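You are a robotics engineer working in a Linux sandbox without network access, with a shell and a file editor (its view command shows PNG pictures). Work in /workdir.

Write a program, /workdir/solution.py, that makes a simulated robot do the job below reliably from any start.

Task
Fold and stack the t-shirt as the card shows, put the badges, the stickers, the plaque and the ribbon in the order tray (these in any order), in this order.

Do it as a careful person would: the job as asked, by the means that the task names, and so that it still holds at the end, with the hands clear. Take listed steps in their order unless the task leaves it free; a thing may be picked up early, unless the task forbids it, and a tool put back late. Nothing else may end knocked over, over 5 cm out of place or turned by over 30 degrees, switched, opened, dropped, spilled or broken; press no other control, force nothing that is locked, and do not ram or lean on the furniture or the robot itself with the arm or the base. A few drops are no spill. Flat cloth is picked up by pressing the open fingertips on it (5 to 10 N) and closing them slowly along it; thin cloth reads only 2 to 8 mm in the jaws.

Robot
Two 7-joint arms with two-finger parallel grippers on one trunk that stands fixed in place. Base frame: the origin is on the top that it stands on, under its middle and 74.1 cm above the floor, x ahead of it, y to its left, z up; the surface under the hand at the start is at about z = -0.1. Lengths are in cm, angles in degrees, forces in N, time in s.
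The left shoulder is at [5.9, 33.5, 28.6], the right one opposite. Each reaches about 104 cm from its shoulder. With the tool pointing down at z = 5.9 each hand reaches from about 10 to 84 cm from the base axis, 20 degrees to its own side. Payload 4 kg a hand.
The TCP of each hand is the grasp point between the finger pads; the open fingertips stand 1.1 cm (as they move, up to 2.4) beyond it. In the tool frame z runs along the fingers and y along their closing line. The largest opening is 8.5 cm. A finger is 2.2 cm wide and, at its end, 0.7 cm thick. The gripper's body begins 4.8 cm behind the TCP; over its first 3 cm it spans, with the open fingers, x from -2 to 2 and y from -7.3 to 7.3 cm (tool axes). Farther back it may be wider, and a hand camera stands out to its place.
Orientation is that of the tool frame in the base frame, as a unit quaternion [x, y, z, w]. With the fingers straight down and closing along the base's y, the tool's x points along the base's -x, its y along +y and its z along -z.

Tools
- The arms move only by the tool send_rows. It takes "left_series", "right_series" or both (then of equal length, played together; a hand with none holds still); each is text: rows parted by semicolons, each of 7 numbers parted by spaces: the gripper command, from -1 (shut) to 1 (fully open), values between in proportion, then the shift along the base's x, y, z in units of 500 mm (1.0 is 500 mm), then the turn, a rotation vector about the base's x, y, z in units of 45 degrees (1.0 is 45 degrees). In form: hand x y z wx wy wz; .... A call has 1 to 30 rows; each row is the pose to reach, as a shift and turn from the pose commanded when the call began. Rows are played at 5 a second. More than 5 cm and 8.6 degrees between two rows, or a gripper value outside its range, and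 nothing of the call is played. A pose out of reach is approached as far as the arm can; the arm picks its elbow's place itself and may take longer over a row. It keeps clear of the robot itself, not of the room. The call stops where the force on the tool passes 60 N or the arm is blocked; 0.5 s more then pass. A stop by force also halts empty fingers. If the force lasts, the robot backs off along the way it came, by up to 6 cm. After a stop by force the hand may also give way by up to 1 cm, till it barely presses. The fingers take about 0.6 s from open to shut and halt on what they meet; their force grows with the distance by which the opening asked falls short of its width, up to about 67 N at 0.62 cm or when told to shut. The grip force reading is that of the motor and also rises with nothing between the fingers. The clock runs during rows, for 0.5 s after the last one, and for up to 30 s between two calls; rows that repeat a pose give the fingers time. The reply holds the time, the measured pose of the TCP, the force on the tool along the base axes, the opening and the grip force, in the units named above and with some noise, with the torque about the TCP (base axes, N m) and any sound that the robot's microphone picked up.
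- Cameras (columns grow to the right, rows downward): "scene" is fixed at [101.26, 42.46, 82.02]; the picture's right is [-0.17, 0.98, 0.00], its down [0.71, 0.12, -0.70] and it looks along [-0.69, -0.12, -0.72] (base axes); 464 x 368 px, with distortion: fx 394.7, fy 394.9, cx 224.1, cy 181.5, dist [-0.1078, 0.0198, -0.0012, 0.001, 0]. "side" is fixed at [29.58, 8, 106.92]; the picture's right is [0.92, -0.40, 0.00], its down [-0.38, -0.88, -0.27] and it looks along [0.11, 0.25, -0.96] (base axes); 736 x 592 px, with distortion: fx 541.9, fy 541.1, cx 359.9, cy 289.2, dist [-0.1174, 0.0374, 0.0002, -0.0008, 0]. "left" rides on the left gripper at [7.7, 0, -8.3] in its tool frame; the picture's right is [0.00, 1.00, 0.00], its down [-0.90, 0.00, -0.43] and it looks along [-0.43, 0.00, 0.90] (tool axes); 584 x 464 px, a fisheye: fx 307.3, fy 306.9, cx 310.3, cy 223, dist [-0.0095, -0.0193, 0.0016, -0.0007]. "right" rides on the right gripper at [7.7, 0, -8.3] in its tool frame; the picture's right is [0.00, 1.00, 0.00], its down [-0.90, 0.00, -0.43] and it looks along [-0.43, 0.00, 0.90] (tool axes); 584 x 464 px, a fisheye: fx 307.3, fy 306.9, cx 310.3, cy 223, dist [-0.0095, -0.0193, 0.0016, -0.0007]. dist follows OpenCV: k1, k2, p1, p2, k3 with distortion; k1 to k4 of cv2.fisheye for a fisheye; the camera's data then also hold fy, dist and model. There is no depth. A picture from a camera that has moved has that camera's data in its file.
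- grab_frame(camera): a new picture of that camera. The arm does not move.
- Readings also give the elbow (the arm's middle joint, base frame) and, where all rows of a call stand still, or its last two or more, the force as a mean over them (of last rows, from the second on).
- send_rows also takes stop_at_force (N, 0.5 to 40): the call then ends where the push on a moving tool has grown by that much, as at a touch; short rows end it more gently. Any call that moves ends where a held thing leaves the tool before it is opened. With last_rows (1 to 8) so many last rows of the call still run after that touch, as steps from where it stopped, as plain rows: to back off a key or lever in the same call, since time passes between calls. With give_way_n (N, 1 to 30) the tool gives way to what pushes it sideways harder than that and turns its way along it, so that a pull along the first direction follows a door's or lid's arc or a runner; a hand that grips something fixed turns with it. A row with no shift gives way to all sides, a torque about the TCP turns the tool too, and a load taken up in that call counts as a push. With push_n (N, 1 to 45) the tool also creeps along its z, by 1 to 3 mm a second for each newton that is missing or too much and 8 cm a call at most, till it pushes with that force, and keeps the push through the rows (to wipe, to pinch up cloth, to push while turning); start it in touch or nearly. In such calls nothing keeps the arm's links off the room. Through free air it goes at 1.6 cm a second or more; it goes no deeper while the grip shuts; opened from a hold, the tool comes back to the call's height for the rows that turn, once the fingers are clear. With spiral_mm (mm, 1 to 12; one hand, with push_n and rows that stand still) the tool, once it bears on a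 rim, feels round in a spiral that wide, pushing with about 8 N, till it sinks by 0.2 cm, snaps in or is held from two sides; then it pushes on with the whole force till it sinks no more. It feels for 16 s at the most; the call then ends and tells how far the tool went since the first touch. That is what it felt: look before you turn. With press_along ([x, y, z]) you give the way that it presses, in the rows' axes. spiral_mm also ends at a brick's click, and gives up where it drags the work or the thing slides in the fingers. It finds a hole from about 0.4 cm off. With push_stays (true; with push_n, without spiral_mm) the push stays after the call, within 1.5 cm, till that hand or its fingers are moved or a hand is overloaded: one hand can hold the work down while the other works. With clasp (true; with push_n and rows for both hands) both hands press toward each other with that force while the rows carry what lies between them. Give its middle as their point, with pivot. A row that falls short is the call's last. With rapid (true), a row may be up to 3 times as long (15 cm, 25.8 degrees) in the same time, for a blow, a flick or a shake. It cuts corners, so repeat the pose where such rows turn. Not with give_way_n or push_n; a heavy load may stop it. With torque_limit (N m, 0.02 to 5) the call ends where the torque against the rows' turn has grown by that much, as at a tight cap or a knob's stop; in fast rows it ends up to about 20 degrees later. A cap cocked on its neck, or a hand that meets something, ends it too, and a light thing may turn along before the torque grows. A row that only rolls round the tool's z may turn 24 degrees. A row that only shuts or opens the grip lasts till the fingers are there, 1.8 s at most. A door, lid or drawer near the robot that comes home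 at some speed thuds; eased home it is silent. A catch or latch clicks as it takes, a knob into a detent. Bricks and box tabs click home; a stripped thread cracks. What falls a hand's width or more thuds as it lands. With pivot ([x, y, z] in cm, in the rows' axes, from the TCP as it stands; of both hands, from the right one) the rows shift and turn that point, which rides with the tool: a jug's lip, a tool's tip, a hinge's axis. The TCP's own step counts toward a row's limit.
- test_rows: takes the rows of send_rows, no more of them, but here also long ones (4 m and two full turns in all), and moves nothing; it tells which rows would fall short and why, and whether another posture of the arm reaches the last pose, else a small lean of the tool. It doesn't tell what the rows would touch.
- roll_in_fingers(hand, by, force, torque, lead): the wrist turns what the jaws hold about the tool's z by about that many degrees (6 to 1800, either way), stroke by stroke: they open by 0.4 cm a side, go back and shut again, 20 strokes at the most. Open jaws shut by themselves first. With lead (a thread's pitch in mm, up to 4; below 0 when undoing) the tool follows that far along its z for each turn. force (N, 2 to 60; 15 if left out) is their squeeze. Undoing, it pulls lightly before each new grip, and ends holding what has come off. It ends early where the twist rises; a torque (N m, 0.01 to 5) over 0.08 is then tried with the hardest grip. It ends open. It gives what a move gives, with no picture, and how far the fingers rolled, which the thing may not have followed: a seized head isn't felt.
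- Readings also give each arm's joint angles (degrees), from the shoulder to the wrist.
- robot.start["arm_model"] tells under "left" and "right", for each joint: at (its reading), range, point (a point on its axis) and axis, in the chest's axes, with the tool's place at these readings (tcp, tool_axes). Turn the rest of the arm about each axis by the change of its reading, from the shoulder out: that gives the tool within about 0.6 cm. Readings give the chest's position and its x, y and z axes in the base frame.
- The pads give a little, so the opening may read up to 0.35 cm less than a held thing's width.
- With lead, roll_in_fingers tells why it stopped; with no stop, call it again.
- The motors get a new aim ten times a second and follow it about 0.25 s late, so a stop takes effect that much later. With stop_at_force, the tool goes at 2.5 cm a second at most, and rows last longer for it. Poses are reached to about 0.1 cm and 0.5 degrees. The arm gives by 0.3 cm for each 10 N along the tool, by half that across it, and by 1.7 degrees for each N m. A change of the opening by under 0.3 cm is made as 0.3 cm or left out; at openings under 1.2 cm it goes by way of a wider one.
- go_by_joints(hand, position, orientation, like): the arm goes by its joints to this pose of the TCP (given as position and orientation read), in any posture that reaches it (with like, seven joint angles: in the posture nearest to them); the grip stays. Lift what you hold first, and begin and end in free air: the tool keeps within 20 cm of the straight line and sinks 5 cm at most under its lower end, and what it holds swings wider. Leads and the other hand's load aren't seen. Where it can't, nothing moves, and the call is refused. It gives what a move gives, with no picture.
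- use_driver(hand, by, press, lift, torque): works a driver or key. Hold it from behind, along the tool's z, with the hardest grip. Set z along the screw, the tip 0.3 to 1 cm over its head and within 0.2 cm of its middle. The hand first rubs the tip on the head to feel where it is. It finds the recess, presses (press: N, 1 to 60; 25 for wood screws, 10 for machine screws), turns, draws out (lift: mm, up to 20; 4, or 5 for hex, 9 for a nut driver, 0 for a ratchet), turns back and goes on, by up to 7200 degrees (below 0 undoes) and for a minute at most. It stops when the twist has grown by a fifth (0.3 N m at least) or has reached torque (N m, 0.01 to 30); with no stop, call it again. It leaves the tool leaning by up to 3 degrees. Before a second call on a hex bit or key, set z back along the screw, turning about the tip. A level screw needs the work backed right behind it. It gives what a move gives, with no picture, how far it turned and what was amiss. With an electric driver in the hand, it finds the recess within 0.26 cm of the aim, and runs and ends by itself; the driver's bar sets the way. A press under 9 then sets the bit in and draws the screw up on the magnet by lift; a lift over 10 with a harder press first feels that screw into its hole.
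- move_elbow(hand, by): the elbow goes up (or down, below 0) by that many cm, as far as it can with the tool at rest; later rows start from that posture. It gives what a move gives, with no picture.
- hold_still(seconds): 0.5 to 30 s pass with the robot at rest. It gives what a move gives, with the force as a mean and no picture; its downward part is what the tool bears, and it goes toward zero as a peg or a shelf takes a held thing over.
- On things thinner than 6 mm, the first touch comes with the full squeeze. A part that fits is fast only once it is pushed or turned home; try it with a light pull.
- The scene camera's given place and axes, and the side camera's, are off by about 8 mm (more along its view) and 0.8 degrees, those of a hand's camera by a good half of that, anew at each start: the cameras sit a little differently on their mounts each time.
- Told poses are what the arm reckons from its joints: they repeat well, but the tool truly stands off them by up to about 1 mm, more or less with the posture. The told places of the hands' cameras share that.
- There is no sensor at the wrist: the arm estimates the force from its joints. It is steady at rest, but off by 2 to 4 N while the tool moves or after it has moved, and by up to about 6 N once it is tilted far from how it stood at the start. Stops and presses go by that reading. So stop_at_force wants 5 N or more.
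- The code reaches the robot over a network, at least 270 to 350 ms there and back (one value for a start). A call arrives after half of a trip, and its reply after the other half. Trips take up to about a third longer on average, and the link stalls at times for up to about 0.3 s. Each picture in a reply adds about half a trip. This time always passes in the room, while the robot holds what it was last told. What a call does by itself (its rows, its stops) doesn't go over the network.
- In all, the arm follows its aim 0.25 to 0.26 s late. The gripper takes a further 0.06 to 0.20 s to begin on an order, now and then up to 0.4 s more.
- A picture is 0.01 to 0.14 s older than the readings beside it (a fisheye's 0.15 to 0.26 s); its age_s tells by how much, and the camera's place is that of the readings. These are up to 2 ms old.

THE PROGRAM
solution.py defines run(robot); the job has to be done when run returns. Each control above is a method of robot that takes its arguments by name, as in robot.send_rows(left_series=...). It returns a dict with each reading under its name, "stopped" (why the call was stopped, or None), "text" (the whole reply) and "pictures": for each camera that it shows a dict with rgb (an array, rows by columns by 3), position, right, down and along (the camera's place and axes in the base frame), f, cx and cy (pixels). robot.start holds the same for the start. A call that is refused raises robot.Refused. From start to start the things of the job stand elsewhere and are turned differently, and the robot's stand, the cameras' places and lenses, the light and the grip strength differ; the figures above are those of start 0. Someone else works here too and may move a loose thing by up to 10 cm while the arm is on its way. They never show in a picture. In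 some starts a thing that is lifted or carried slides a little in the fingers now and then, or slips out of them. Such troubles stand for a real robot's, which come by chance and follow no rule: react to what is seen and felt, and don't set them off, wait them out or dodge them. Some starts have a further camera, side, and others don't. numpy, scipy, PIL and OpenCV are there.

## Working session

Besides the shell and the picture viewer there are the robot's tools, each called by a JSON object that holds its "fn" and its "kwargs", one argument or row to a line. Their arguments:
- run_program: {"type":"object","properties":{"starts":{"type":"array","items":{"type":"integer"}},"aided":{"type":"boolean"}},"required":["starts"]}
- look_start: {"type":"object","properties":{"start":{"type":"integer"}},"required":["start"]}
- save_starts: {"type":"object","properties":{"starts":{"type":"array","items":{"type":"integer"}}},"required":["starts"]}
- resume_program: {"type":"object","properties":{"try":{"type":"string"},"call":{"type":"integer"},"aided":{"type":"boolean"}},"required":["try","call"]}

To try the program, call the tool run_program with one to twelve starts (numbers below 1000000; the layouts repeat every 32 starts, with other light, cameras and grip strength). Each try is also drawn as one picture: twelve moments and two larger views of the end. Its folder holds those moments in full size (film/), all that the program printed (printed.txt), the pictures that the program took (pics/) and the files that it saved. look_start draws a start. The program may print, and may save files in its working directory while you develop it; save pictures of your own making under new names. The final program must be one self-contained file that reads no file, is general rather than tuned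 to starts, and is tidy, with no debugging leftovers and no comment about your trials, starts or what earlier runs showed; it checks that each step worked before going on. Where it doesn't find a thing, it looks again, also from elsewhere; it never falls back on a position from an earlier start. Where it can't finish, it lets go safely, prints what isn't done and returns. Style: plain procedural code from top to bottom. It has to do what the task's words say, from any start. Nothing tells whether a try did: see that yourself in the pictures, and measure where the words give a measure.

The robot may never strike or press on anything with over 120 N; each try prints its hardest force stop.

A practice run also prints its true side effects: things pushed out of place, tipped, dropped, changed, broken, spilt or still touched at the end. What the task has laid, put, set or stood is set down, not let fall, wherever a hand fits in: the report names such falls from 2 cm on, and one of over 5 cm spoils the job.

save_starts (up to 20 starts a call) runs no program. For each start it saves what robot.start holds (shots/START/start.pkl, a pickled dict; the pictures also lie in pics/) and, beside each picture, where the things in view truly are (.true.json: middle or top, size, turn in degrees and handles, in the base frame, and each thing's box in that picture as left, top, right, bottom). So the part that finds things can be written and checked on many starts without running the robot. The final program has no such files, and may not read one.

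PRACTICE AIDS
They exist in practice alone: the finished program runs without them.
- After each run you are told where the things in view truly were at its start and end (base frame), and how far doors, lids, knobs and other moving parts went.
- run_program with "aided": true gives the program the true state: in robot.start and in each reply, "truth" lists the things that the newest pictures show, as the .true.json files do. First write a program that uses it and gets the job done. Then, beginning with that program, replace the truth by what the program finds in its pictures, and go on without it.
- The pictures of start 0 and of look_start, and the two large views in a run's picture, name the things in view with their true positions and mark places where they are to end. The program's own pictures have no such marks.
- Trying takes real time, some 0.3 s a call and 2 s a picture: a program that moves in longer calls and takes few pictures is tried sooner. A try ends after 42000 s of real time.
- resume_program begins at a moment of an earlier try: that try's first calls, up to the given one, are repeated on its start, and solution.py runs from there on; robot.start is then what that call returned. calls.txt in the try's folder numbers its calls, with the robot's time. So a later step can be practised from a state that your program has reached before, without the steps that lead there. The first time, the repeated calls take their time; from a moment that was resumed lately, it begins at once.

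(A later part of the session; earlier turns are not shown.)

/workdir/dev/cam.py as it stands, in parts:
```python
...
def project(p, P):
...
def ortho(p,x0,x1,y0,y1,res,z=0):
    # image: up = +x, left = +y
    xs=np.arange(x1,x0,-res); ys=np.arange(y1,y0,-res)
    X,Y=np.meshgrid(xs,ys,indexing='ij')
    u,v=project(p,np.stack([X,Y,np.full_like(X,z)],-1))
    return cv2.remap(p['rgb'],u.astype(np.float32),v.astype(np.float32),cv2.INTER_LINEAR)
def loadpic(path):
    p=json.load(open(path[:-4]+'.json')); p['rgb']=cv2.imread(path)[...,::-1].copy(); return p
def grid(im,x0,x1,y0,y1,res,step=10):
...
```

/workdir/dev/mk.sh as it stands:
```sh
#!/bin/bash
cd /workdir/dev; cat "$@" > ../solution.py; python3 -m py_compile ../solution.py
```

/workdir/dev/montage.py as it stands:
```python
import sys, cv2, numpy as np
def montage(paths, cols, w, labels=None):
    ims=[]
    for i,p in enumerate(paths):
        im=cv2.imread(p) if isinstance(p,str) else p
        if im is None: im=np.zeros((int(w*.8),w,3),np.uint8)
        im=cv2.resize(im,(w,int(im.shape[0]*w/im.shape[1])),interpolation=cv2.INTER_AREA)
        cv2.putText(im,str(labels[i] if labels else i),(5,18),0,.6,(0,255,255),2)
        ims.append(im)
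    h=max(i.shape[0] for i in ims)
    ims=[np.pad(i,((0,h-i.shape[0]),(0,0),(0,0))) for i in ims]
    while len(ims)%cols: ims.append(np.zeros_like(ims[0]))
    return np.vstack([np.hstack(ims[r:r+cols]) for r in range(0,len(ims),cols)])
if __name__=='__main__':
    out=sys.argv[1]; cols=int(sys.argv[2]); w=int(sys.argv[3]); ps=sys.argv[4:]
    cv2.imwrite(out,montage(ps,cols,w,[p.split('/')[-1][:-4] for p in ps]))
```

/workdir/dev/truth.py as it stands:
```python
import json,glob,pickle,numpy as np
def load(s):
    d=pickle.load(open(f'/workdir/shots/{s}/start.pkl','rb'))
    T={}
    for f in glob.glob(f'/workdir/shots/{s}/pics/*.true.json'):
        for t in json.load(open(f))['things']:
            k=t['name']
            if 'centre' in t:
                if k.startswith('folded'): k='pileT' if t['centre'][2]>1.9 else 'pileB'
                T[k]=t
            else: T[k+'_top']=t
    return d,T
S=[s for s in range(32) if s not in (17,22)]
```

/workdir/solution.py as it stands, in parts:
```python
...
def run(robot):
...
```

{"fn": "run_program", "kwargs": {
  "starts": [1,33,65,97,129,161,193,225,257,289,321,353],
  "aided": true
}}

```text
start 1: the program ran to its end; ended at 58 s after 22 calls; force stops 0; side effects: tee is still touched; picture: runs/007_start1/film.png
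truly, at the start (base frame, cm): green t-shirt middle [29.1, -14.9, 3.2], its own corners (two of the hem, then the upper outer ends) [[26.0, -22.2, 0.1], [28.5, -15.4, 0.1], [40.1, -14.8, 0.1], [19.8, -16.5, 0.1]], the middle of its top edge [34.8, -8.4, 0.5], 21% lying open; badges middle [42.7, -36.7, 1.5], turned 37.0 degrees; order tray top [61.4, -33.7, 0.4], turned -43.0 degrees; stickers middle [48.5, -40.5, 1.7], turned -39.0 degrees; plaque middle [52.6, -46.8, 1.1], turned 67.0 degrees; ribbon middle [59.6, -53.2, 1.3], turned -172.0 degrees; folded green t-shirt middle [33.5, -53.8, 3.0]; folded green t-shirt middle [33.3, -53.0, 1.0]; order tray middle [61.4, -33.7, 1.5], turned -43.0 degrees
truly, at the end (base frame, cm): green t-shirt middle [17.6, -20.8, 1.9], its own corners (two of the hem, then the upper outer ends) [[20.2, -6.8, 1.3], [32.6, -18.7, 1.3], [33.5, -32.0, 1.5], [6.1, -9.0, 1.4]], the middle of its top edge [16.3, -25.4, 6.3], 34% lying open; badges middle [42.7, -36.7, 1.5], turned 37.0 degrees; order tray top [61.4, -33.7, 0.4], turned -43.0 degrees; stickers middle [48.5, -40.5, 1.7], turned -39.0 degrees; plaque middle [52.6, -46.8, 1.1], turned 67.0 degrees; ribbon middle [59.6, -53.2, 1.3], turned -172.0 degrees; folded green t-shirt middle [33.3, -53.0, 1.0]; folded green t-shirt middle [33.5, -53.8, 3.0]

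start 33: the program ran to its end; ended at 62 s after 19 calls; force stops 0; side effects: tee is still touched; picture: runs/007_start33/film.png
truly, at the start (base frame, cm): green t-shirt middle [29.1, -14.9, 3.2], its own corners (two of the hem, then the upper outer ends) [[26.0, -22.2, 0.1], [28.5, -15.4, 0.1], [40.1, -14.8, 0.1], [19.8, -16.5, 0.1]], the middle of its top edge [34.8, -8.4, 0.5], 21% lying open; badges middle [42.7, -36.7, 1.5], turned 37.0 degrees; order tray top [61.4, -33.7, 0.4], turned -43.0 degrees; stickers middle [48.5, -40.5, 1.7], turned -39.0 degrees; plaque middle [52.6, -46.8, 1.1], turned 67.0 degrees; ribbon middle [59.6, -53.2, 1.3], turned -172.0 degrees; folded green t-shirt middle [33.5, -53.8, 3.0]; folded green t-shirt middle [33.3, -53.0, 1.0]; order tray middle [61.4, -33.7, 1.5], turned -43.0 degrees
truly, at the end (base frame, cm): green t-shirt middle [16.0, -21.7, 1.2], its own corners (two of the hem, then the upper outer ends) [[11.8, -5.9, 0.9], [33.0, -22.4, 0.1], [31.7, -36.3, 1.4], [4.7, -11.3, 2.8]], the middle of its top edge [10.6, -29.0, 1.1], 41% lying open; badges middle [42.7, -36.7, 1.5], turned 37.0 degrees; order tray top [61.4, -33.7, 0.4], turned -43.0 degrees; stickers middle [48.5, -40.5, 1.7], turned -39.0 degrees; plaque middle [52.6, -46.8, 1.1], turned 67.0 degrees; ribbon middle [59.6, -53.2, 1.3], turned -172.0 degrees; folded green t-shirt middle [33.3, -53.0, 1.0]; folded green t-shirt middle [33.5, -53.8, 3.0]

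start 65: the program ran to its end; ended at 62 s after 22 calls; force stops 0; side effects: none; picture: runs/007_start65/film.png
truly, at the start (base frame, cm): green t-shirt middle [29.1, -14.9, 3.2], its own corners (two of the hem, then the upper outer ends) [[26.0, -22.2, 0.1], [28.5, -15.4, 0.1], [40.1, -14.8, 0.1], [19.8, -16.5, 0.1]], the middle of its top edge [34.8, -8.4, 0.5], 21% lying open; badges middle [42.7, -36.7, 1.5], turned 37.0 degrees; order tray top [61.4, -33.7, 0.4], turned -43.0 degrees; stickers middle [48.5, -40.5, 1.7], turned -39.0 degrees; plaque middle [52.6, -46.8, 1.1], turned 67.0 degrees; ribbon middle [59.6, -53.2, 1.3], turned -172.0 degrees; folded green t-shirt middle [33.5, -53.8, 3.0]; folded green t-shirt middle [33.3, -53.0, 1.0]; order tray middle [61.4, -33.7, 1.5], turned -43.0 degrees
truly, at the end (base frame, cm): green t-shirt middle [21.9, -16.4, 1.0], its own corners (two of the hem, then the upper outer ends) [[23.2, 7.1, 1.1], [45.7, -11.8, 1.0], [33.9, -33.5, 1.6], [7.5, -7.5, 1.7]], the middle of its top edge [17.2, -26.6, 3.4], 65% lying open; badges middle [42.7, -36.7, 1.5], turned 37.0 degrees; order tray top [61.4, -33.7, 0.4], turned -43.0 degrees; stickers middle [48.5, -40.5, 1.7], turned -39.0 degrees; plaque middle [52.6, -46.8, 1.1], turned 67.0 degrees; ribbon middle [59.6, -53.2, 1.3], turned -172.0 degrees; folded green t-shirt middle [33.3, -53.0, 1.0]; folded green t-shirt middle [33.5, -53.8, 3.0]

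start 97: the program ran to its end; ended at 60 s after 21 calls; force stops 0; side effects: none; picture: runs/007_start97/film.png
truly, at the start (base frame, cm): green t-shirt middle [29.1, -14.9, 3.2], its own corners (two of the hem, then the upper outer ends) [[26.0, -22.2, 0.1], [28.5, -15.4, 0.1], [40.1, -14.8, 0.1], [19.8, -16.5, 0.1]], the middle of its top edge [34.8, -8.4, 0.5], 21% lying open; badges middle [42.7, -36.7, 1.5], turned 37.0 degrees; order tray top [61.4, -33.7, 0.4], turned -43.0 degrees; stickers middle [48.5, -40.5, 1.7], turned -39.0 degrees; plaque middle [52.6, -46.8, 1.1], turned 67.0 degrees; ribbon middle [59.6, -53.2, 1.3], turned -172.0 degrees; folded green t-shirt middle [33.5, -53.8, 3.0]; folded green t-shirt middle [33.3, -53.0, 1.0]
truly, at the end (base frame, cm): green t-shirt middle [15.7, -23.2, 1.3], its own corners (two of the hem, then the upper outer ends) [[13.8, -6.3, 1.2], [33.8, -25.6, 1.3], [31.3, -36.5, 2.1], [3.0, -11.2, 1.9]], the middle of its top edge [14.0, -26.7, 2.0], 42% lying open; badges middle [42.7, -36.7, 1.5], turned 37.0 degrees; order tray top [61.4, -33.7, 0.4], turned -43.0 degrees; stickers middle [48.5, -40.5, 1.7], turned -39.0 degrees; plaque middle [52.6, -46.8, 1.1], turned 67.0 degrees; ribbon middle [59.6, -53.2, 1.3], turned -172.0 degrees; folded green t-shirt middle [33.3, -53.0, 1.0]; folded green t-shirt middle [33.5, -53.8, 3.0]

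start 129: the program ran to its end; ended at 60 s after 20 calls; force stops 0; side effects: none; picture: runs/007_start129/film.png
truly, at the start (base frame, cm): green t-shirt middle [29.1, -14.9, 3.2], its own corners (two of the hem, then the upper outer ends) [[26.0, -22.2, 0.1], [28.5, -15.4, 0.1], [40.1, -14.8, 0.1], [19.8, -16.5, 0.1]], the middle of its top edge [34.8, -8.4, 0.5], 21% lying open; badges middle [42.7, -36.7, 1.5], turned 37.0 degrees; order tray top [61.4, -33.7, 0.4], turned -43.0 degrees; stickers middle [48.5, -40.5, 1.7], turned -39.0 degrees; plaque middle [52.6, -46.8, 1.1], turned 67.0 degrees; ribbon middle [59.6, -53.2, 1.3], turned -172.0 degrees; folded green t-shirt middle [33.5, -53.8, 3.0]; folded green t-shirt middle [33.3, -53.0, 1.0]; order tray middle [61.4, -33.7, 1.5], turned -43.0 degrees
truly, at the end (base frame, cm): green t-shirt middle [18.3, -20.4, 1.8], its own corners (two of the hem, then the upper outer ends) [[18.6, -3.7, 0.2], [32.3, -20.0, 0.1], [32.7, -33.4, 1.9], [7.0, -9.9, 1.8]], the middle of its top edge [15.5, -26.1, 5.9], 32% lying open; badges middle [42.7, -36.7, 1.5], turned 37.0 degrees; order tray top [61.4, -33.7, 0.4], turned -43.0 degrees; stickers middle [48.5, -40.5, 1.7], turned -39.0 degrees; plaque middle [52.6, -46.8, 1.1], turned 67.0 degrees; ribbon middle [59.6, -53.2, 1.3], turned -172.0 degrees; folded green t-shirt middle [33.3, -53.0, 1.0]; folded green t-shirt middle [33.5, -53.8, 3.0]

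start 161: the program ran to its end; ended at 68 s after 21 calls; force stops 0; side effects: tee is still touched; picture: runs/007_start161/film.png
truly, at the start (base frame, cm): green t-shirt middle [29.1, -14.9, 3.2], its own corners (two of the hem, then the upper outer ends) [[26.0, -22.2, 0.1], [28.5, -15.4, 0.1], [40.1, -14.8, 0.1], [19.8, -16.5, 0.1]], the middle of its top edge [34.8, -8.4, 0.5], 21% lying open; badges middle [42.7, -36.7, 1.5], turned 37.0 degrees; order tray top [61.4, -33.7, 0.4], turned -43.0 degrees; stickers middle [48.5, -40.5, 1.7], turned -39.0 degrees; plaque middle [52.6, -46.8, 1.1], turned 67.0 degrees; ribbon middle [59.6, -53.2, 1.3], turned -172.0 degrees; folded green t-shirt middle [33.5, -53.8, 3.0]; folded green t-shirt middle [33.3, -53.0, 1.0]; order tray middle [61.4, -33.7, 1.5], turned -43.0 degrees
truly, at the end (base frame, cm): green t-shirt middle [17.0, -22.4, 1.6], its own corners (two of the hem, then the upper outer ends) [[18.6, -12.1, 2.2], [32.8, -26.0, 1.4], [32.0, -36.2, 2.3], [3.8, -11.6, 2.2]], the middle of its top edge [13.9, -27.4, 2.5], 43% lying open; badges middle [42.7, -36.7, 1.5], turned 37.0 degrees; order tray top [61.4, -33.7, 0.4], turned -43.0 degrees; stickers middle [48.5, -40.5, 1.7], turned -39.0 degrees; plaque middle [52.6, -46.8, 1.1], turned 67.0 degrees; ribbon middle [59.6, -53.2, 1.3], turned -172.0 degrees; folded green t-shirt middle [33.3, -53.0, 1.0]; folded green t-shirt middle [33.5, -53.8, 3.0]

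start 193: the program ran to its end; ended at 63 s after 22 calls; force stops 0; side effects: none; picture: runs/007_start193/film.png
truly, at the start (base frame, cm): green t-shirt middle [29.1, -14.9, 3.2], its own corners (two of the hem, then the upper outer ends) [[26.0, -22.3, 0.1], [28.5, -15.4, 0.1], [40.1, -14.8, 0.1], [19.8, -16.5, 0.1]], the middle of its top edge [34.8, -8.4, 0.5], 21% lying open; badges middle [42.7, -36.7, 1.5], turned 37.0 degrees; order tray top [61.4, -33.7, 0.4], turned -43.0 degrees; stickers middle [48.5, -40.5, 1.7], turned -39.0 degrees; plaque middle [52.6, -46.8, 1.1], turned 67.0 degrees; ribbon middle [59.6, -53.2, 1.3], turned -172.0 degrees; folded green t-shirt middle [33.5, -53.8, 3.0]; folded green t-shirt middle [33.3, -53.0, 1.0]
truly, at the end (base frame, cm): green t-shirt middle [19.6, -17.5, 1.1], its own corners (two of the hem, then the upper outer ends) [[22.8, -2.5, 0.4], [30.6, -12.0, 0.4], [33.6, -35.1, 2.1], [7.7, -5.9, 1.5]], the middle of its top edge [15.7, -24.4, 1.7], 47% lying open; badges middle [42.7, -36.7, 1.5], turned 37.0 degrees; order tray top [61.4, -33.7, 0.4], turned -43.0 degrees; stickers middle [48.5, -40.5, 1.7], turned -39.0 degrees; plaque middle [52.6, -46.8, 1.1], turned 67.0 degrees; ribbon middle [59.6, -53.2, 1.3], turned -172.0 degrees; folded green t-shirt middle [33.5, -53.8, 3.0]; folded green t-shirt middle [33.3, -53.0, 1.0]

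start 225: the program ran to its end; ended at 66 s after 19 calls; force stops 0; side effects: tee is still touched; picture: runs/007_start225/film.png
truly, at the start (base frame, cm): green t-shirt middle [29.1, -14.9, 3.2], its own corners (two of the hem, then the upper outer ends) [[26.0, -22.2, 0.1], [28.5, -15.4, 0.1], [40.1, -14.8, 0.1], [19.8, -16.5, 0.1]], the middle of its top edge [34.8, -8.4, 0.5], 21% lying open; badges middle [42.7, -36.7, 1.5], turned 37.0 degrees; order tray top [61.4, -33.7, 0.4], turned -43.0 degrees; stickers middle [48.5, -40.5, 1.7], turned -39.0 degrees; plaque middle [52.6, -46.8, 1.1], turned 67.0 degrees; ribbon middle [59.6, -53.2, 1.3], turned -172.0 degrees; folded green t-shirt middle [33.5, -53.8, 3.0]; folded green t-shirt middle [33.3, -53.0, 1.0]; order tray middle [61.4, -33.7, 1.5], turned -43.0 degrees
truly, at the end (base frame, cm): green t-shirt middle [20.4, -17.1, 0.8], its own corners (two of the hem, then the upper outer ends) [[21.8, 7.2, 1.0], [45.0, -10.9, 1.0], [33.1, -35.8, 1.5], [4.1, -7.4, 2.6]], the middle of its top edge [15.8, -24.9, 3.6], 73% lying open; badges middle [42.7, -36.7, 1.5], turned 37.0 degrees; order tray top [61.4, -33.7, 0.4], turned -43.0 degrees; stickers middle [48.5, -40.5, 1.7], turned -39.0 degrees; plaque middle [52.6, -46.8, 1.1], turned 67.0 degrees; ribbon middle [59.6, -53.2, 1.3], turned -172.0 degrees; folded green t-shirt middle [33.3, -53.0, 1.0]; folded green t-shirt middle [33.5, -53.8, 3.0]

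start 257: the program ran to its end; ended at 61 s after 22 calls; force stops 0; side effects: none; picture: runs/007_start257/film.png
truly, at the start (base frame, cm): green t-shirt middle [29.1, -14.9, 3.2], its own corners (two of the hem, then the upper outer ends) [[26.0, -22.2, 0.1], [28.5, -15.4, 0.1], [40.1, -14.8, 0.1], [19.8, -16.5, 0.1]], the middle of its top edge [34.8, -8.4, 0.5], 21% lying open; badges middle [42.7, -36.7, 1.5], turned 37.0 degrees; order tray top [61.4, -33.7, 0.4], turned -43.0 degrees; stickers middle [48.5, -40.5, 1.7], turned -39.0 degrees; plaque middle [52.6, -46.8, 1.1], turned 67.0 degrees; ribbon middle [59.6, -53.2, 1.3], turned -172.0 degrees; folded green t-shirt middle [33.5, -53.8, 3.0]; folded green t-shirt middle [33.3, -53.0, 1.0]; order tray middle [61.4, -33.7, 1.5], turned -43.0 degrees
truly, at the end (base frame, cm): green t-shirt middle [20.0, -16.2, 1.2], its own corners (two of the hem, then the upper outer ends) [[24.8, -1.5, 0.4], [31.8, -7.4, 0.4], [34.3, -32.4, 1.4], [8.2, -4.7, 0.1]], the middle of its top edge [16.5, -23.9, 2.9], 50% lying open; badges middle [42.7, -36.7, 1.5], turned 37.0 degrees; order tray top [61.4, -33.7, 0.4], turned -43.0 degrees; stickers middle [48.5, -40.5, 1.7], turned -39.0 degrees; plaque middle [52.6, -46.8, 1.1], turned 67.0 degrees; ribbon middle [59.6, -53.2, 1.3], turned -172.0 degrees

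start 289: the program ran to its end; ended at 58 s after 21 calls; force stops 0; side effects: tee is still touched; picture: runs/007_start289/film.png
truly, at the start (base frame, cm): green t-shirt middle [29.1, -14.9, 3.2], its own corners (two of the hem, then the upper outer ends) [[26.0, -22.3, 0.1], [28.5, -15.4, 0.1], [40.1, -14.8, 0.1], [19.8, -16.5, 0.1]], the middle of its top edge [34.8, -8.4, 0.5], 21% lying open; badges middle [42.7, -36.7, 1.5], turned 37.0 degrees; order tray top [61.4, -33.7, 0.4], turned -43.0 degrees; stickers middle [48.5, -40.5, 1.7], turned -39.0 degrees; plaque middle [52.6, -46.8, 1.1], turned 67.0 degrees; ribbon middle [59.6, -53.2, 1.3], turned -172.0 degrees; folded green t-shirt middle [33.5, -53.8, 3.0]; folded green t-shirt middle [33.3, -53.0, 1.0]; order tray middle [61.4, -33.7, 1.5], turned -43.0 degrees
truly, at the end (base frame, cm): green t-shirt middle [15.2, -24.1, 1.1], its own corners (two of the hem, then the upper outer ends) [[9.0, -6.8, 0.5], [32.6, -26.8, 0.5], [30.9, -37.3, 1.2], [4.2, -12.7, 0.8]], the middle of its top edge [10.7, -31.6, 2.0], 42% lying open; badges middle [42.7, -36.7, 1.5], turned 37.0 degrees; order tray top [61.4, -33.7, 0.4], turned -43.0 degrees; stickers middle [48.5, -40.5, 1.7], turned -39.0 degrees; plaque middle [52.6, -46.8, 1.1], turned 67.0 degrees; ribbon middle [59.6, -53.2, 1.3], turned -172.0 degrees; folded green t-shirt middle [33.3, -53.0, 1.0]; folded green t-shirt middle [33.5, -53.8, 3.0]

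start 321: the program ran to its end; ended at 61 s after 20 calls; force stops 0; side effects: none; picture: runs/007_start321/film.png
truly, at the start (base frame, cm): green t-shirt middle [29.1, -14.9, 3.2], its own corners (two of the hem, then the upper outer ends) [[26.0, -22.3, 0.1], [28.5, -15.4, 0.1], [40.1, -14.8, 0.1], [19.8, -16.5, 0.1]], the middle of its top edge [34.8, -8.4, 0.5], 21% lying open; badges middle [42.7, -36.7, 1.5], turned 37.0 degrees; order tray top [61.4, -33.7, 0.4], turned -43.0 degrees; stickers middle [48.5, -40.5, 1.7], turned -39.0 degrees; plaque middle [52.6, -46.8, 1.1], turned 67.0 degrees; ribbon middle [59.6, -53.2, 1.3], turned -172.0 degrees; folded green t-shirt middle [33.5, -53.8, 3.0]; folded green t-shirt middle [33.3, -53.0, 1.0]; order tray middle [61.4, -33.7, 1.5], turned -43.0 degrees
truly, at the end (base frame, cm): green t-shirt middle [17.7, -21.1, 2.0], its own corners (two of the hem, then the upper outer ends) [[19.2, -5.6, 0.4], [32.1, -19.5, 1.3], [33.0, -32.5, 1.1], [6.4, -11.1, 1.2]], the middle of its top edge [15.3, -26.6, 6.6], 31% lying open; badges middle [42.7, -36.7, 1.5], turned 37.0 degrees; order tray top [61.4, -33.7, 0.4], turned -43.0 degrees; stickers middle [48.5, -40.5, 1.7], turned -39.0 degrees; plaque middle [52.6, -46.8, 1.1], turned 67.0 degrees; ribbon middle [59.6, -53.2, 1.3], turned -172.0 degrees; folded green t-shirt middle [33.3, -53.0, 1.0]; folded green t-shirt middle [33.5, -53.8, 3.0]

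start 353: the program ran to its end; ended at 56 s after 21 calls; force stops 0; side effects: tee is still touched; picture: runs/007_start353/film.png
truly, at the start (base frame, cm): green t-shirt middle [29.1, -14.9, 3.2], its own corners (two of the hem, then the upper outer ends) [[26.0, -22.2, 0.1], [28.5, -15.4, 0.1], [40.1, -14.8, 0.1], [19.8, -16.5, 0.1]], the middle of its top edge [34.8, -8.4, 0.5], 21% lying open; badges middle [42.7, -36.7, 1.5], turned 37.0 degrees; order tray top [61.4, -33.7, 0.4], turned -43.0 degrees; stickers middle [48.5, -40.5, 1.7], turned -39.0 degrees; plaque middle [52.6, -46.8, 1.1], turned 67.0 degrees; ribbon middle [59.6, -53.2, 1.3], turned -172.0 degrees; folded green t-shirt middle [33.5, -53.8, 3.0]; folded green t-shirt middle [33.3, -53.0, 1.0]; order tray middle [61.4, -33.7, 1.5], turned -43.0 degrees
truly, at the end (base frame, cm): green t-shirt middle [14.9, -24.5, 1.2], its own corners (two of the hem, then the upper outer ends) [[10.2, -7.3, 1.0], [32.3, -27.5, 1.0], [30.9, -36.6, 1.9], [2.7, -13.1, 1.2]], the middle of its top edge [10.2, -30.8, 2.5], 42% lying open; badges middle [42.7, -36.7, 1.5], turned 37.0 degrees; order tray top [61.4, -33.7, 0.4], turned -43.0 degrees; stickers middle [48.5, -40.5, 1.7], turned -39.0 degrees; plaque middle [52.6, -46.8, 1.1], turned 67.0 degrees; ribbon middle [59.6, -53.2, 1.3], turned -172.0 degrees; folded green t-shirt middle [33.3, -53.0, 1.0]; folded green t-shirt middle [33.5, -53.8, 3.0]
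```

```bash
cd /workdir; cat runs/007_start1/log.txt | cut -c1-170; for s in 33 65 97 129 161 193 225 257 289 321 353; do echo $s; grep -E 'pressed|nipped' runs/007_start$s/log.txt | sed -E 's/l: \[[^,]*,[^,]*,/l z/; s/r: \[[^,]*,[^,]*,/r z/; s/F\[[^,]*,[^,]*,/F/g'; done
```

```text
[9s real, t=11.3] over l: [20.27, -16.51, 16.4] F[-0.9, 0.7, 1.1] w4.0 g0.0 r: [39.21, -14.37, 16.49] F[-0.1, -3.5, 1.9] w4.0 g0.2 
[43s real, t=13.4] pressed l: [20.44, -16.64, 2.68] F[0.2, 1.8, 10.2] w4.03 g1.5 r: [39.33, -14.35, 2.55] F[-0.3, -1.5, 10.2] w4.0 g1.5 
[305s real, t=19.2] nipped l: [20.56, -16.78, 2.78] F[1.2, -0.7, 11.1] w0.47 g87.7 r: [39.32, -14.23, 2.73] F[-3.3, -1.6, 12.0] w0.4 g29.6 
[477s real, t=23.4] up l: [25.61, 13.87, 35.54] F[1.5, -2.2, 0.1] w0.47 g87.4 r: [54.09, -11.55, 35.63] F[-4.6, -0.8, 1.7] w0.37 g27.5 
    [[24.3, 7.8, 7.3], [47.8, -9.3, 7.1], [53.6, -11.9, 33.6], [25.8, 14.1, 32.8]] neck [38.9, 3.8, 23.2] open 0.23 top 35.8
[646s real, t=27.8] laid l: [6.04, -9.11, 3.41] F[2.5, -1.6, 2.7] w0.47 g87.6 r: [34.5, -34.06, 3.1] F[-0.1, -0.3, 6.2] w0.37 g27.0 
    [[21.8, 8.6, 0.9], [46.5, -10.0, 0.6], [34.1, -34.5, 1.1], [6.2, -8.9, 0.6]] neck [26.0, -12.4, 0.6] open 0.59 top 3.3
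[707s real, t=30.0] open l: [5.88, -8.93, 3.11] F[-0.5, 0.1, 1.9] w2.94 g0.0 r: [34.62, -34.16, 3.08] F[0.9, -0.9, 3.1] w2.94 g0.0 
[745s real, t=38.3] look l: [22.01, 15.92, 30.01] F[-0.9, -0.4, 0.5] w2.94 g0.1 r: [28.68, -11.6, 37.55] F[-0.2, -1.2, 1.4] w2.94 g0.1 
    [[21.6, 8.6, 0.7], [46.4, -10.2, 0.4], [34.4, -34.3, 0.9], [5.1, -7.7, 1.3]] neck [26.4, -12.5, 0.6] open 0.62 top 3.4
choose left 1.0 -221
[750s real, t=45.4] over l: [25.46, -13.64, 16.35] F[0.1, -0.2, -0.1] w3.88 g0.1 r: [42.06, -45.11, 30.01] F[-1.0, -2.1, 3.4] w2.94 g0.0 
[765s real, t=47.5] pressed l: [25.4, -13.68, 2.62] F[-1.3, -0.7, 7.9] w3.88 g0.8 r: [42.06, -45.11, 30.01] F[-1.0, -1.9, 3.3] w2.94 g0.0 
[810s real, t=49.2] nipped l: [25.4, -13.84, 2.79] F[-2.0, -1.6, 10.0] w0.28 g87.3 r: [42.06, -45.11, 30.01] F[-1.0, -2.0, 3.3] w2.94 g0.1 
[892s real, t=51.9] flipped l: [14.99, -25.19, 8.37] F[-0.7, 0.1, 1.3] w0.28 g88.0 r: [42.06, -45.11, 30.01] F[-1.0, -2.0, 3.3] w2.94 g0.1 
    [[20.2, -7.1, 1.2], [32.5, -18.6, 1.3], [33.5, -32.0, 1.5], [6.1, -9.1, 1.4]] neck [15.0, -25.1, 6.4] open 0.33 top 9.0
[1003s real, t=57.7] look l: [15.0, -25.15, 8.38] F[-0.9, 0.0, 1.5] w3.01 g0.9 r: [28.69, -11.65, 37.46] F[-1.3, -1.0, 0.9] w2.94 g0.1 
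    [[20.2, -6.8, 1.3], [32.6, -18.7, 1.3], [33.5, -32.0, 1.5], [6.1, -9.0, 1.4]] neck [16.3, -25.4, 6.3] open 0.34 top 7.9
33
[357s real, t=20.0] nipped l z 2.82] F 8.3] w0.59 g18.5 r z 2.75] F 9.4] w0.43 g8.2 
[994s real, t=51.8] nipped l z 2.76] F 7.7] w0.52 g8.1 r z 2.74] F 14.6] w0.56 g11.7 
65
[310s real, t=19.2] nipped l z 2.9] F 7.2] w0.43 g65.7 r z 2.8] F 6.8] w0.36 g15.2 
[900s real, t=52.8] nipped l z 2.81] F 6.8] w0.24 g65.9 r z 29.99] F 0.0] w2.95 g0.1 
97
[51s real, t=13.3] pressed l z 2.67] F 10.2] w4.08 g1.6 r z 2.57] F 8.5] w4.05 g1.1 
[308s real, t=19.2] nipped l z 2.84] F 11.6] w0.44 g83.2 r z 2.75] F 13.5] w0.36 g24.3 
[783s real, t=45.5] pressed l z 2.64] F 6.7] w3.93 g0.5 r z 2.59] F 10.5] w3.96 g2.1 
[973s real, t=51.4] nipped l z 2.82] F 9.9] w0.44 g29.0 r z 2.73] F 15.4] w0.41 g83.6 
129
[391s real, t=20.2] nipped l z 2.83] F 7.7] w0.48 g60.8 r z 2.72] F 11.7] w0.48 g9.6 
[915s real, t=50.6] nipped l z 2.82] F 8.1] w0.41 g60.3 r z 30.02] F 1.3] w3.0 g0.0 
161
[282s real, t=19.0] nipped l z 2.82] F 7.3] w0.48 g89.5 r z 2.81] F 7.7] w0.36 g18.6 
[1036s real, t=54.9] nipped l z 2.76] F 7.2] w0.4 g89.5 r z 2.76] F 7.0] w0.24 g89.5 
193
[46s real, t=13.2] pressed l z 2.68] F 6.9] w3.0 g0.9 r z 2.61] F 10.7] w2.97 g0.7 
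[310s real, t=18.9] nipped l z 2.75] F 6.5] w0.33 g57.7 r z 2.68] F 9.7] w0.27 g13.8 
[699s real, t=46.7] pressed l z 2.66] F 6.7] w3.03 g0.5 r z 30.07] F -0.5] w2.97 g0.1 
[861s real, t=52.4] nipped l z 2.75] F 8.7] w0.39 g16.6 r z 30.06] F -0.5] w2.97 g0.1 
225
[526s real, t=24.9] nipped l z 2.8] F 7.5] w0.31 g85.8 r z 2.71] F 8.7] w0.23 g32.4 
[1200s real, t=57.1] nipped l z 2.78] F 9.3] w0.23 g21.8 r z 2.71] F 10.6] w0.16 g85.6 
257
[323s real, t=19.6] nipped l z 2.83] F 7.1] w0.44 g8.5 r z 2.76] F 6.6] w0.33 g5.2 
[719s real, t=47.7] nipped l z 2.75] F 7.0] w0.33 g29.0 r z 30.02] F 1.1] w2.97 g0.0 
289
[70s real, t=13.4] pressed l z 2.63] F 7.7] w5.08 g1.4 r z 2.3] F 3.5] w5.98 g1.4 
[305s real, t=19.3] nipped l z 2.88] F 10.3] w0.59 g25.2 r z 2.77] F 12.7] w0.49 g12.5 
[765s real, t=45.6] pressed l z 2.44] F 3.0] w5.04 g1.0 r z 2.49] F 6.9] w4.87 g1.3 
[868s real, t=48.6] nipped l z 2.75] F 10.7] w0.45 g43.9 r z 2.75] F 15.0] w0.45 g43.8 
321
[375s real, t=19.8] nipped l z 2.96] F 9.4] w0.5 g50.1 r z 2.75] F 8.4] w0.65 g8.3 
[958s real, t=51.1] nipped l z 2.8] F 7.6] w0.36 g50.9 r z 29.95] F -0.8] w2.95 g0.0 
353
[219s real, t=17.1] nipped l z 2.94] F 7.3] w0.51 g42.4 r z 2.78] F 8.8] w0.38 g41.3 
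[781s real, t=46.9] nipped l z 2.83] F 7.5] w0.48 g41.3 r z 2.77] F 8.0] w0.45 g41.4 
```

```bash
cd /workdir/dev; cat > view.py <<'E'
import sys,glob,re
from cam import *
from montage import montage
def pics(d,cam='*'):
    return sorted(glob.glob(f'{d}/pics/*_{cam}.png'))
def runs(n):
    return sorted(glob.glob(f'/workdir/runs/{n:03d}_*'),key=lambda d:int(re.findall(r'start(\d+)',d)[-1]))
def num(d): return re.findall(r'start(\d+)',d)[-1]
def top(path,B,z=0.3):
    return grid(ortho(loadpic(path),*B,z=z),*B)[...,::-1].copy()
E
python3 - <<'E'
from view import *
ims=[];L=[]
for d in runs(7):
    for f in pics(d,'right')[-2:]:
        ims.append(top(f,(-5,55,-45,15,.2))); L.append(num(d))
cv2.imwrite('a.png',montage(ims,6,300,L))
E
```

```text
(no output)
```

View /workdir/dev/a.png

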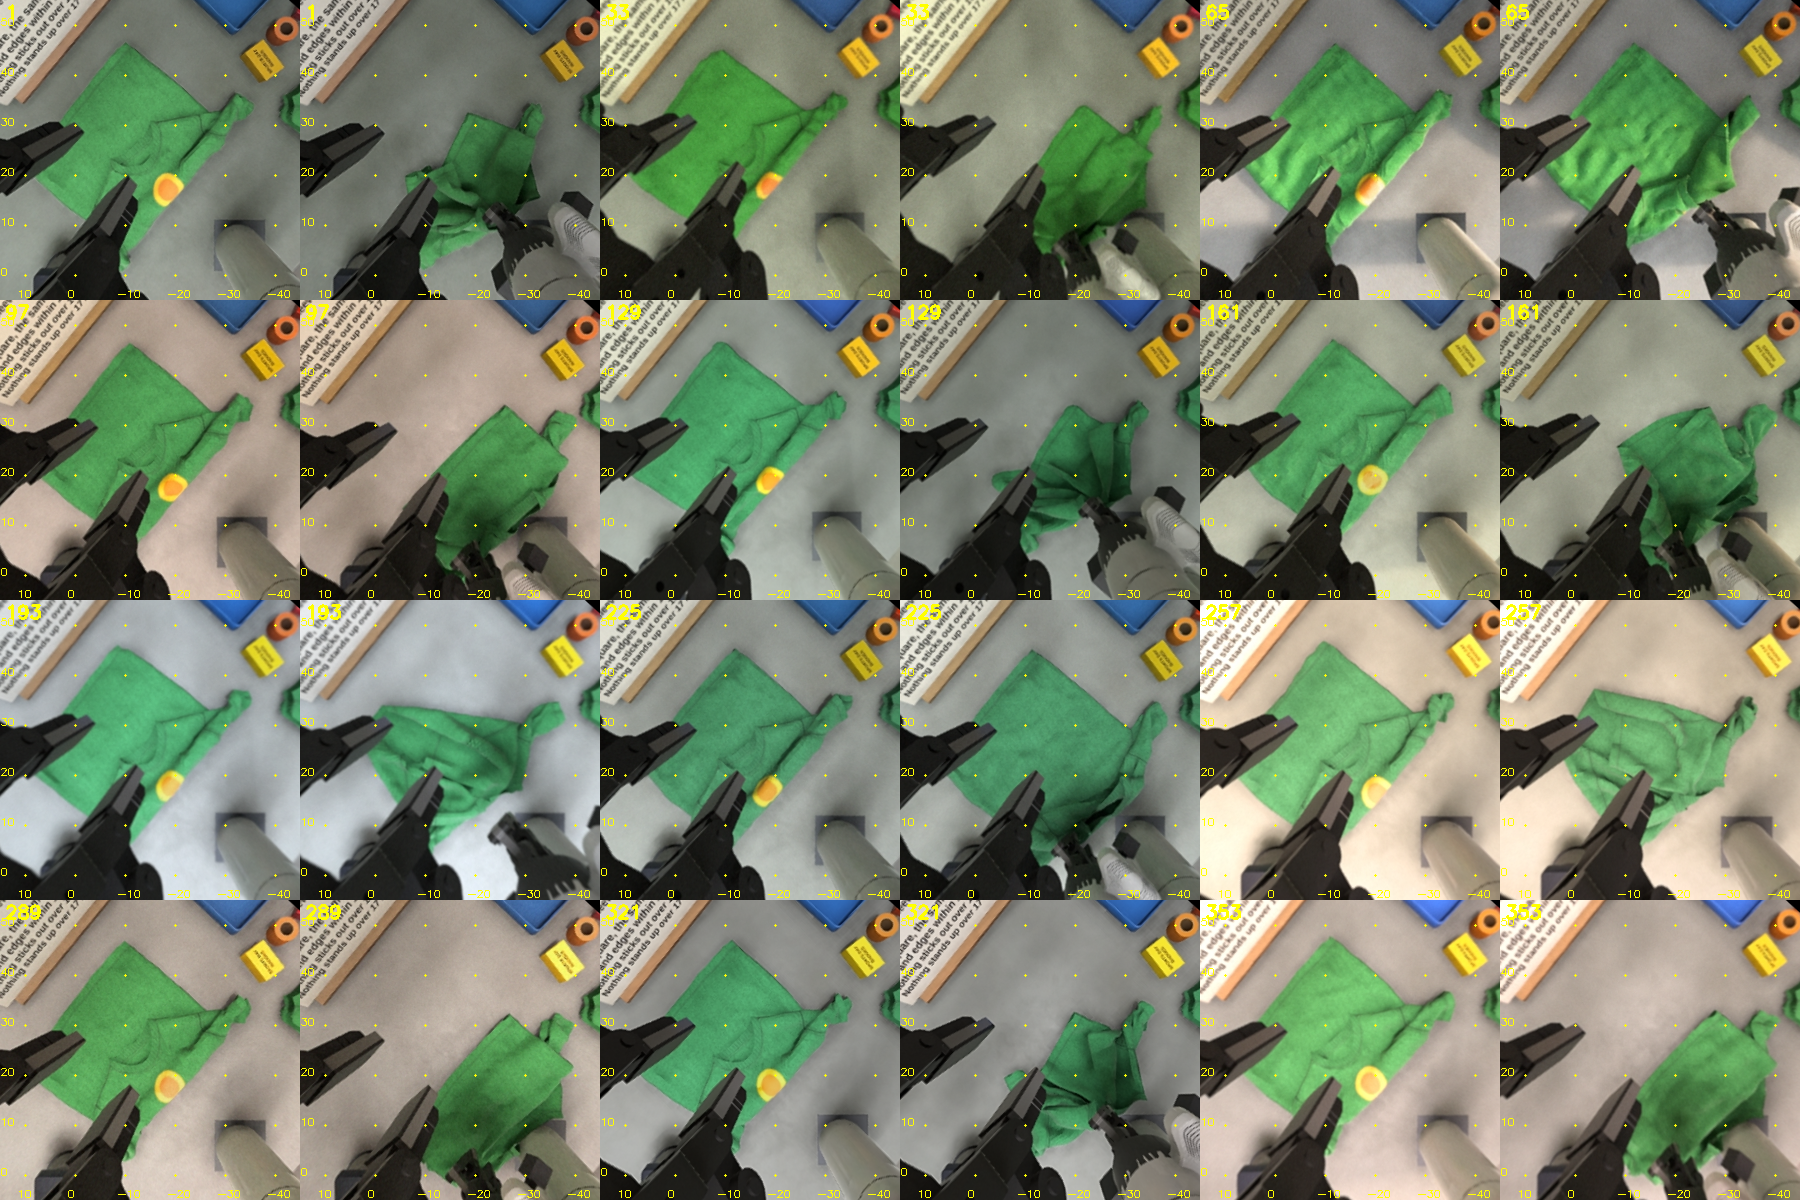

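```bash
cd /workdir/dev
python3 - <<'E'
from truth import *
from cam import *
from montage import montage
ims=[];L=[]
for s,c in [(6,'side'),(23,'scene'),(1,'side'),(2,'side'),(11,'scene'),(9,'side')]:
    d,T=load(s); p=d['pictures'][c]; k=900/p['rgb'].shape[1]
    im=cv2.resize(p['rgb'][...,::-1],None,fx=k,fy=k,interpolation=cv2.INTER_CUBIC)
    def dot(P,col,r=2):
        u,v=project(p,np.array(P,float)); cv2.circle(im,(int(u*k+k/2),int(v*k+k/2)),r,col,-1)
    for z in range(0,100,10): dot([0,0,z],(0,0,255),3); dot([-10,0,z],(0,255,0)); dot([10,0,z],(255,255,0))
    for h in ('left','right'):
        P=np.array(d[h+'_position'])
        for z in (0,5,10,15,20,25,31):
            for x in (-10,-5,0,5): dot(P+[x,0,z],(0,255,255) if x else (255,0,255))
    ims.append(im);L.append(s)
cv2.imwrite('a.png',montage(ims,3,660,L))
E
```

```text
(no output)
```

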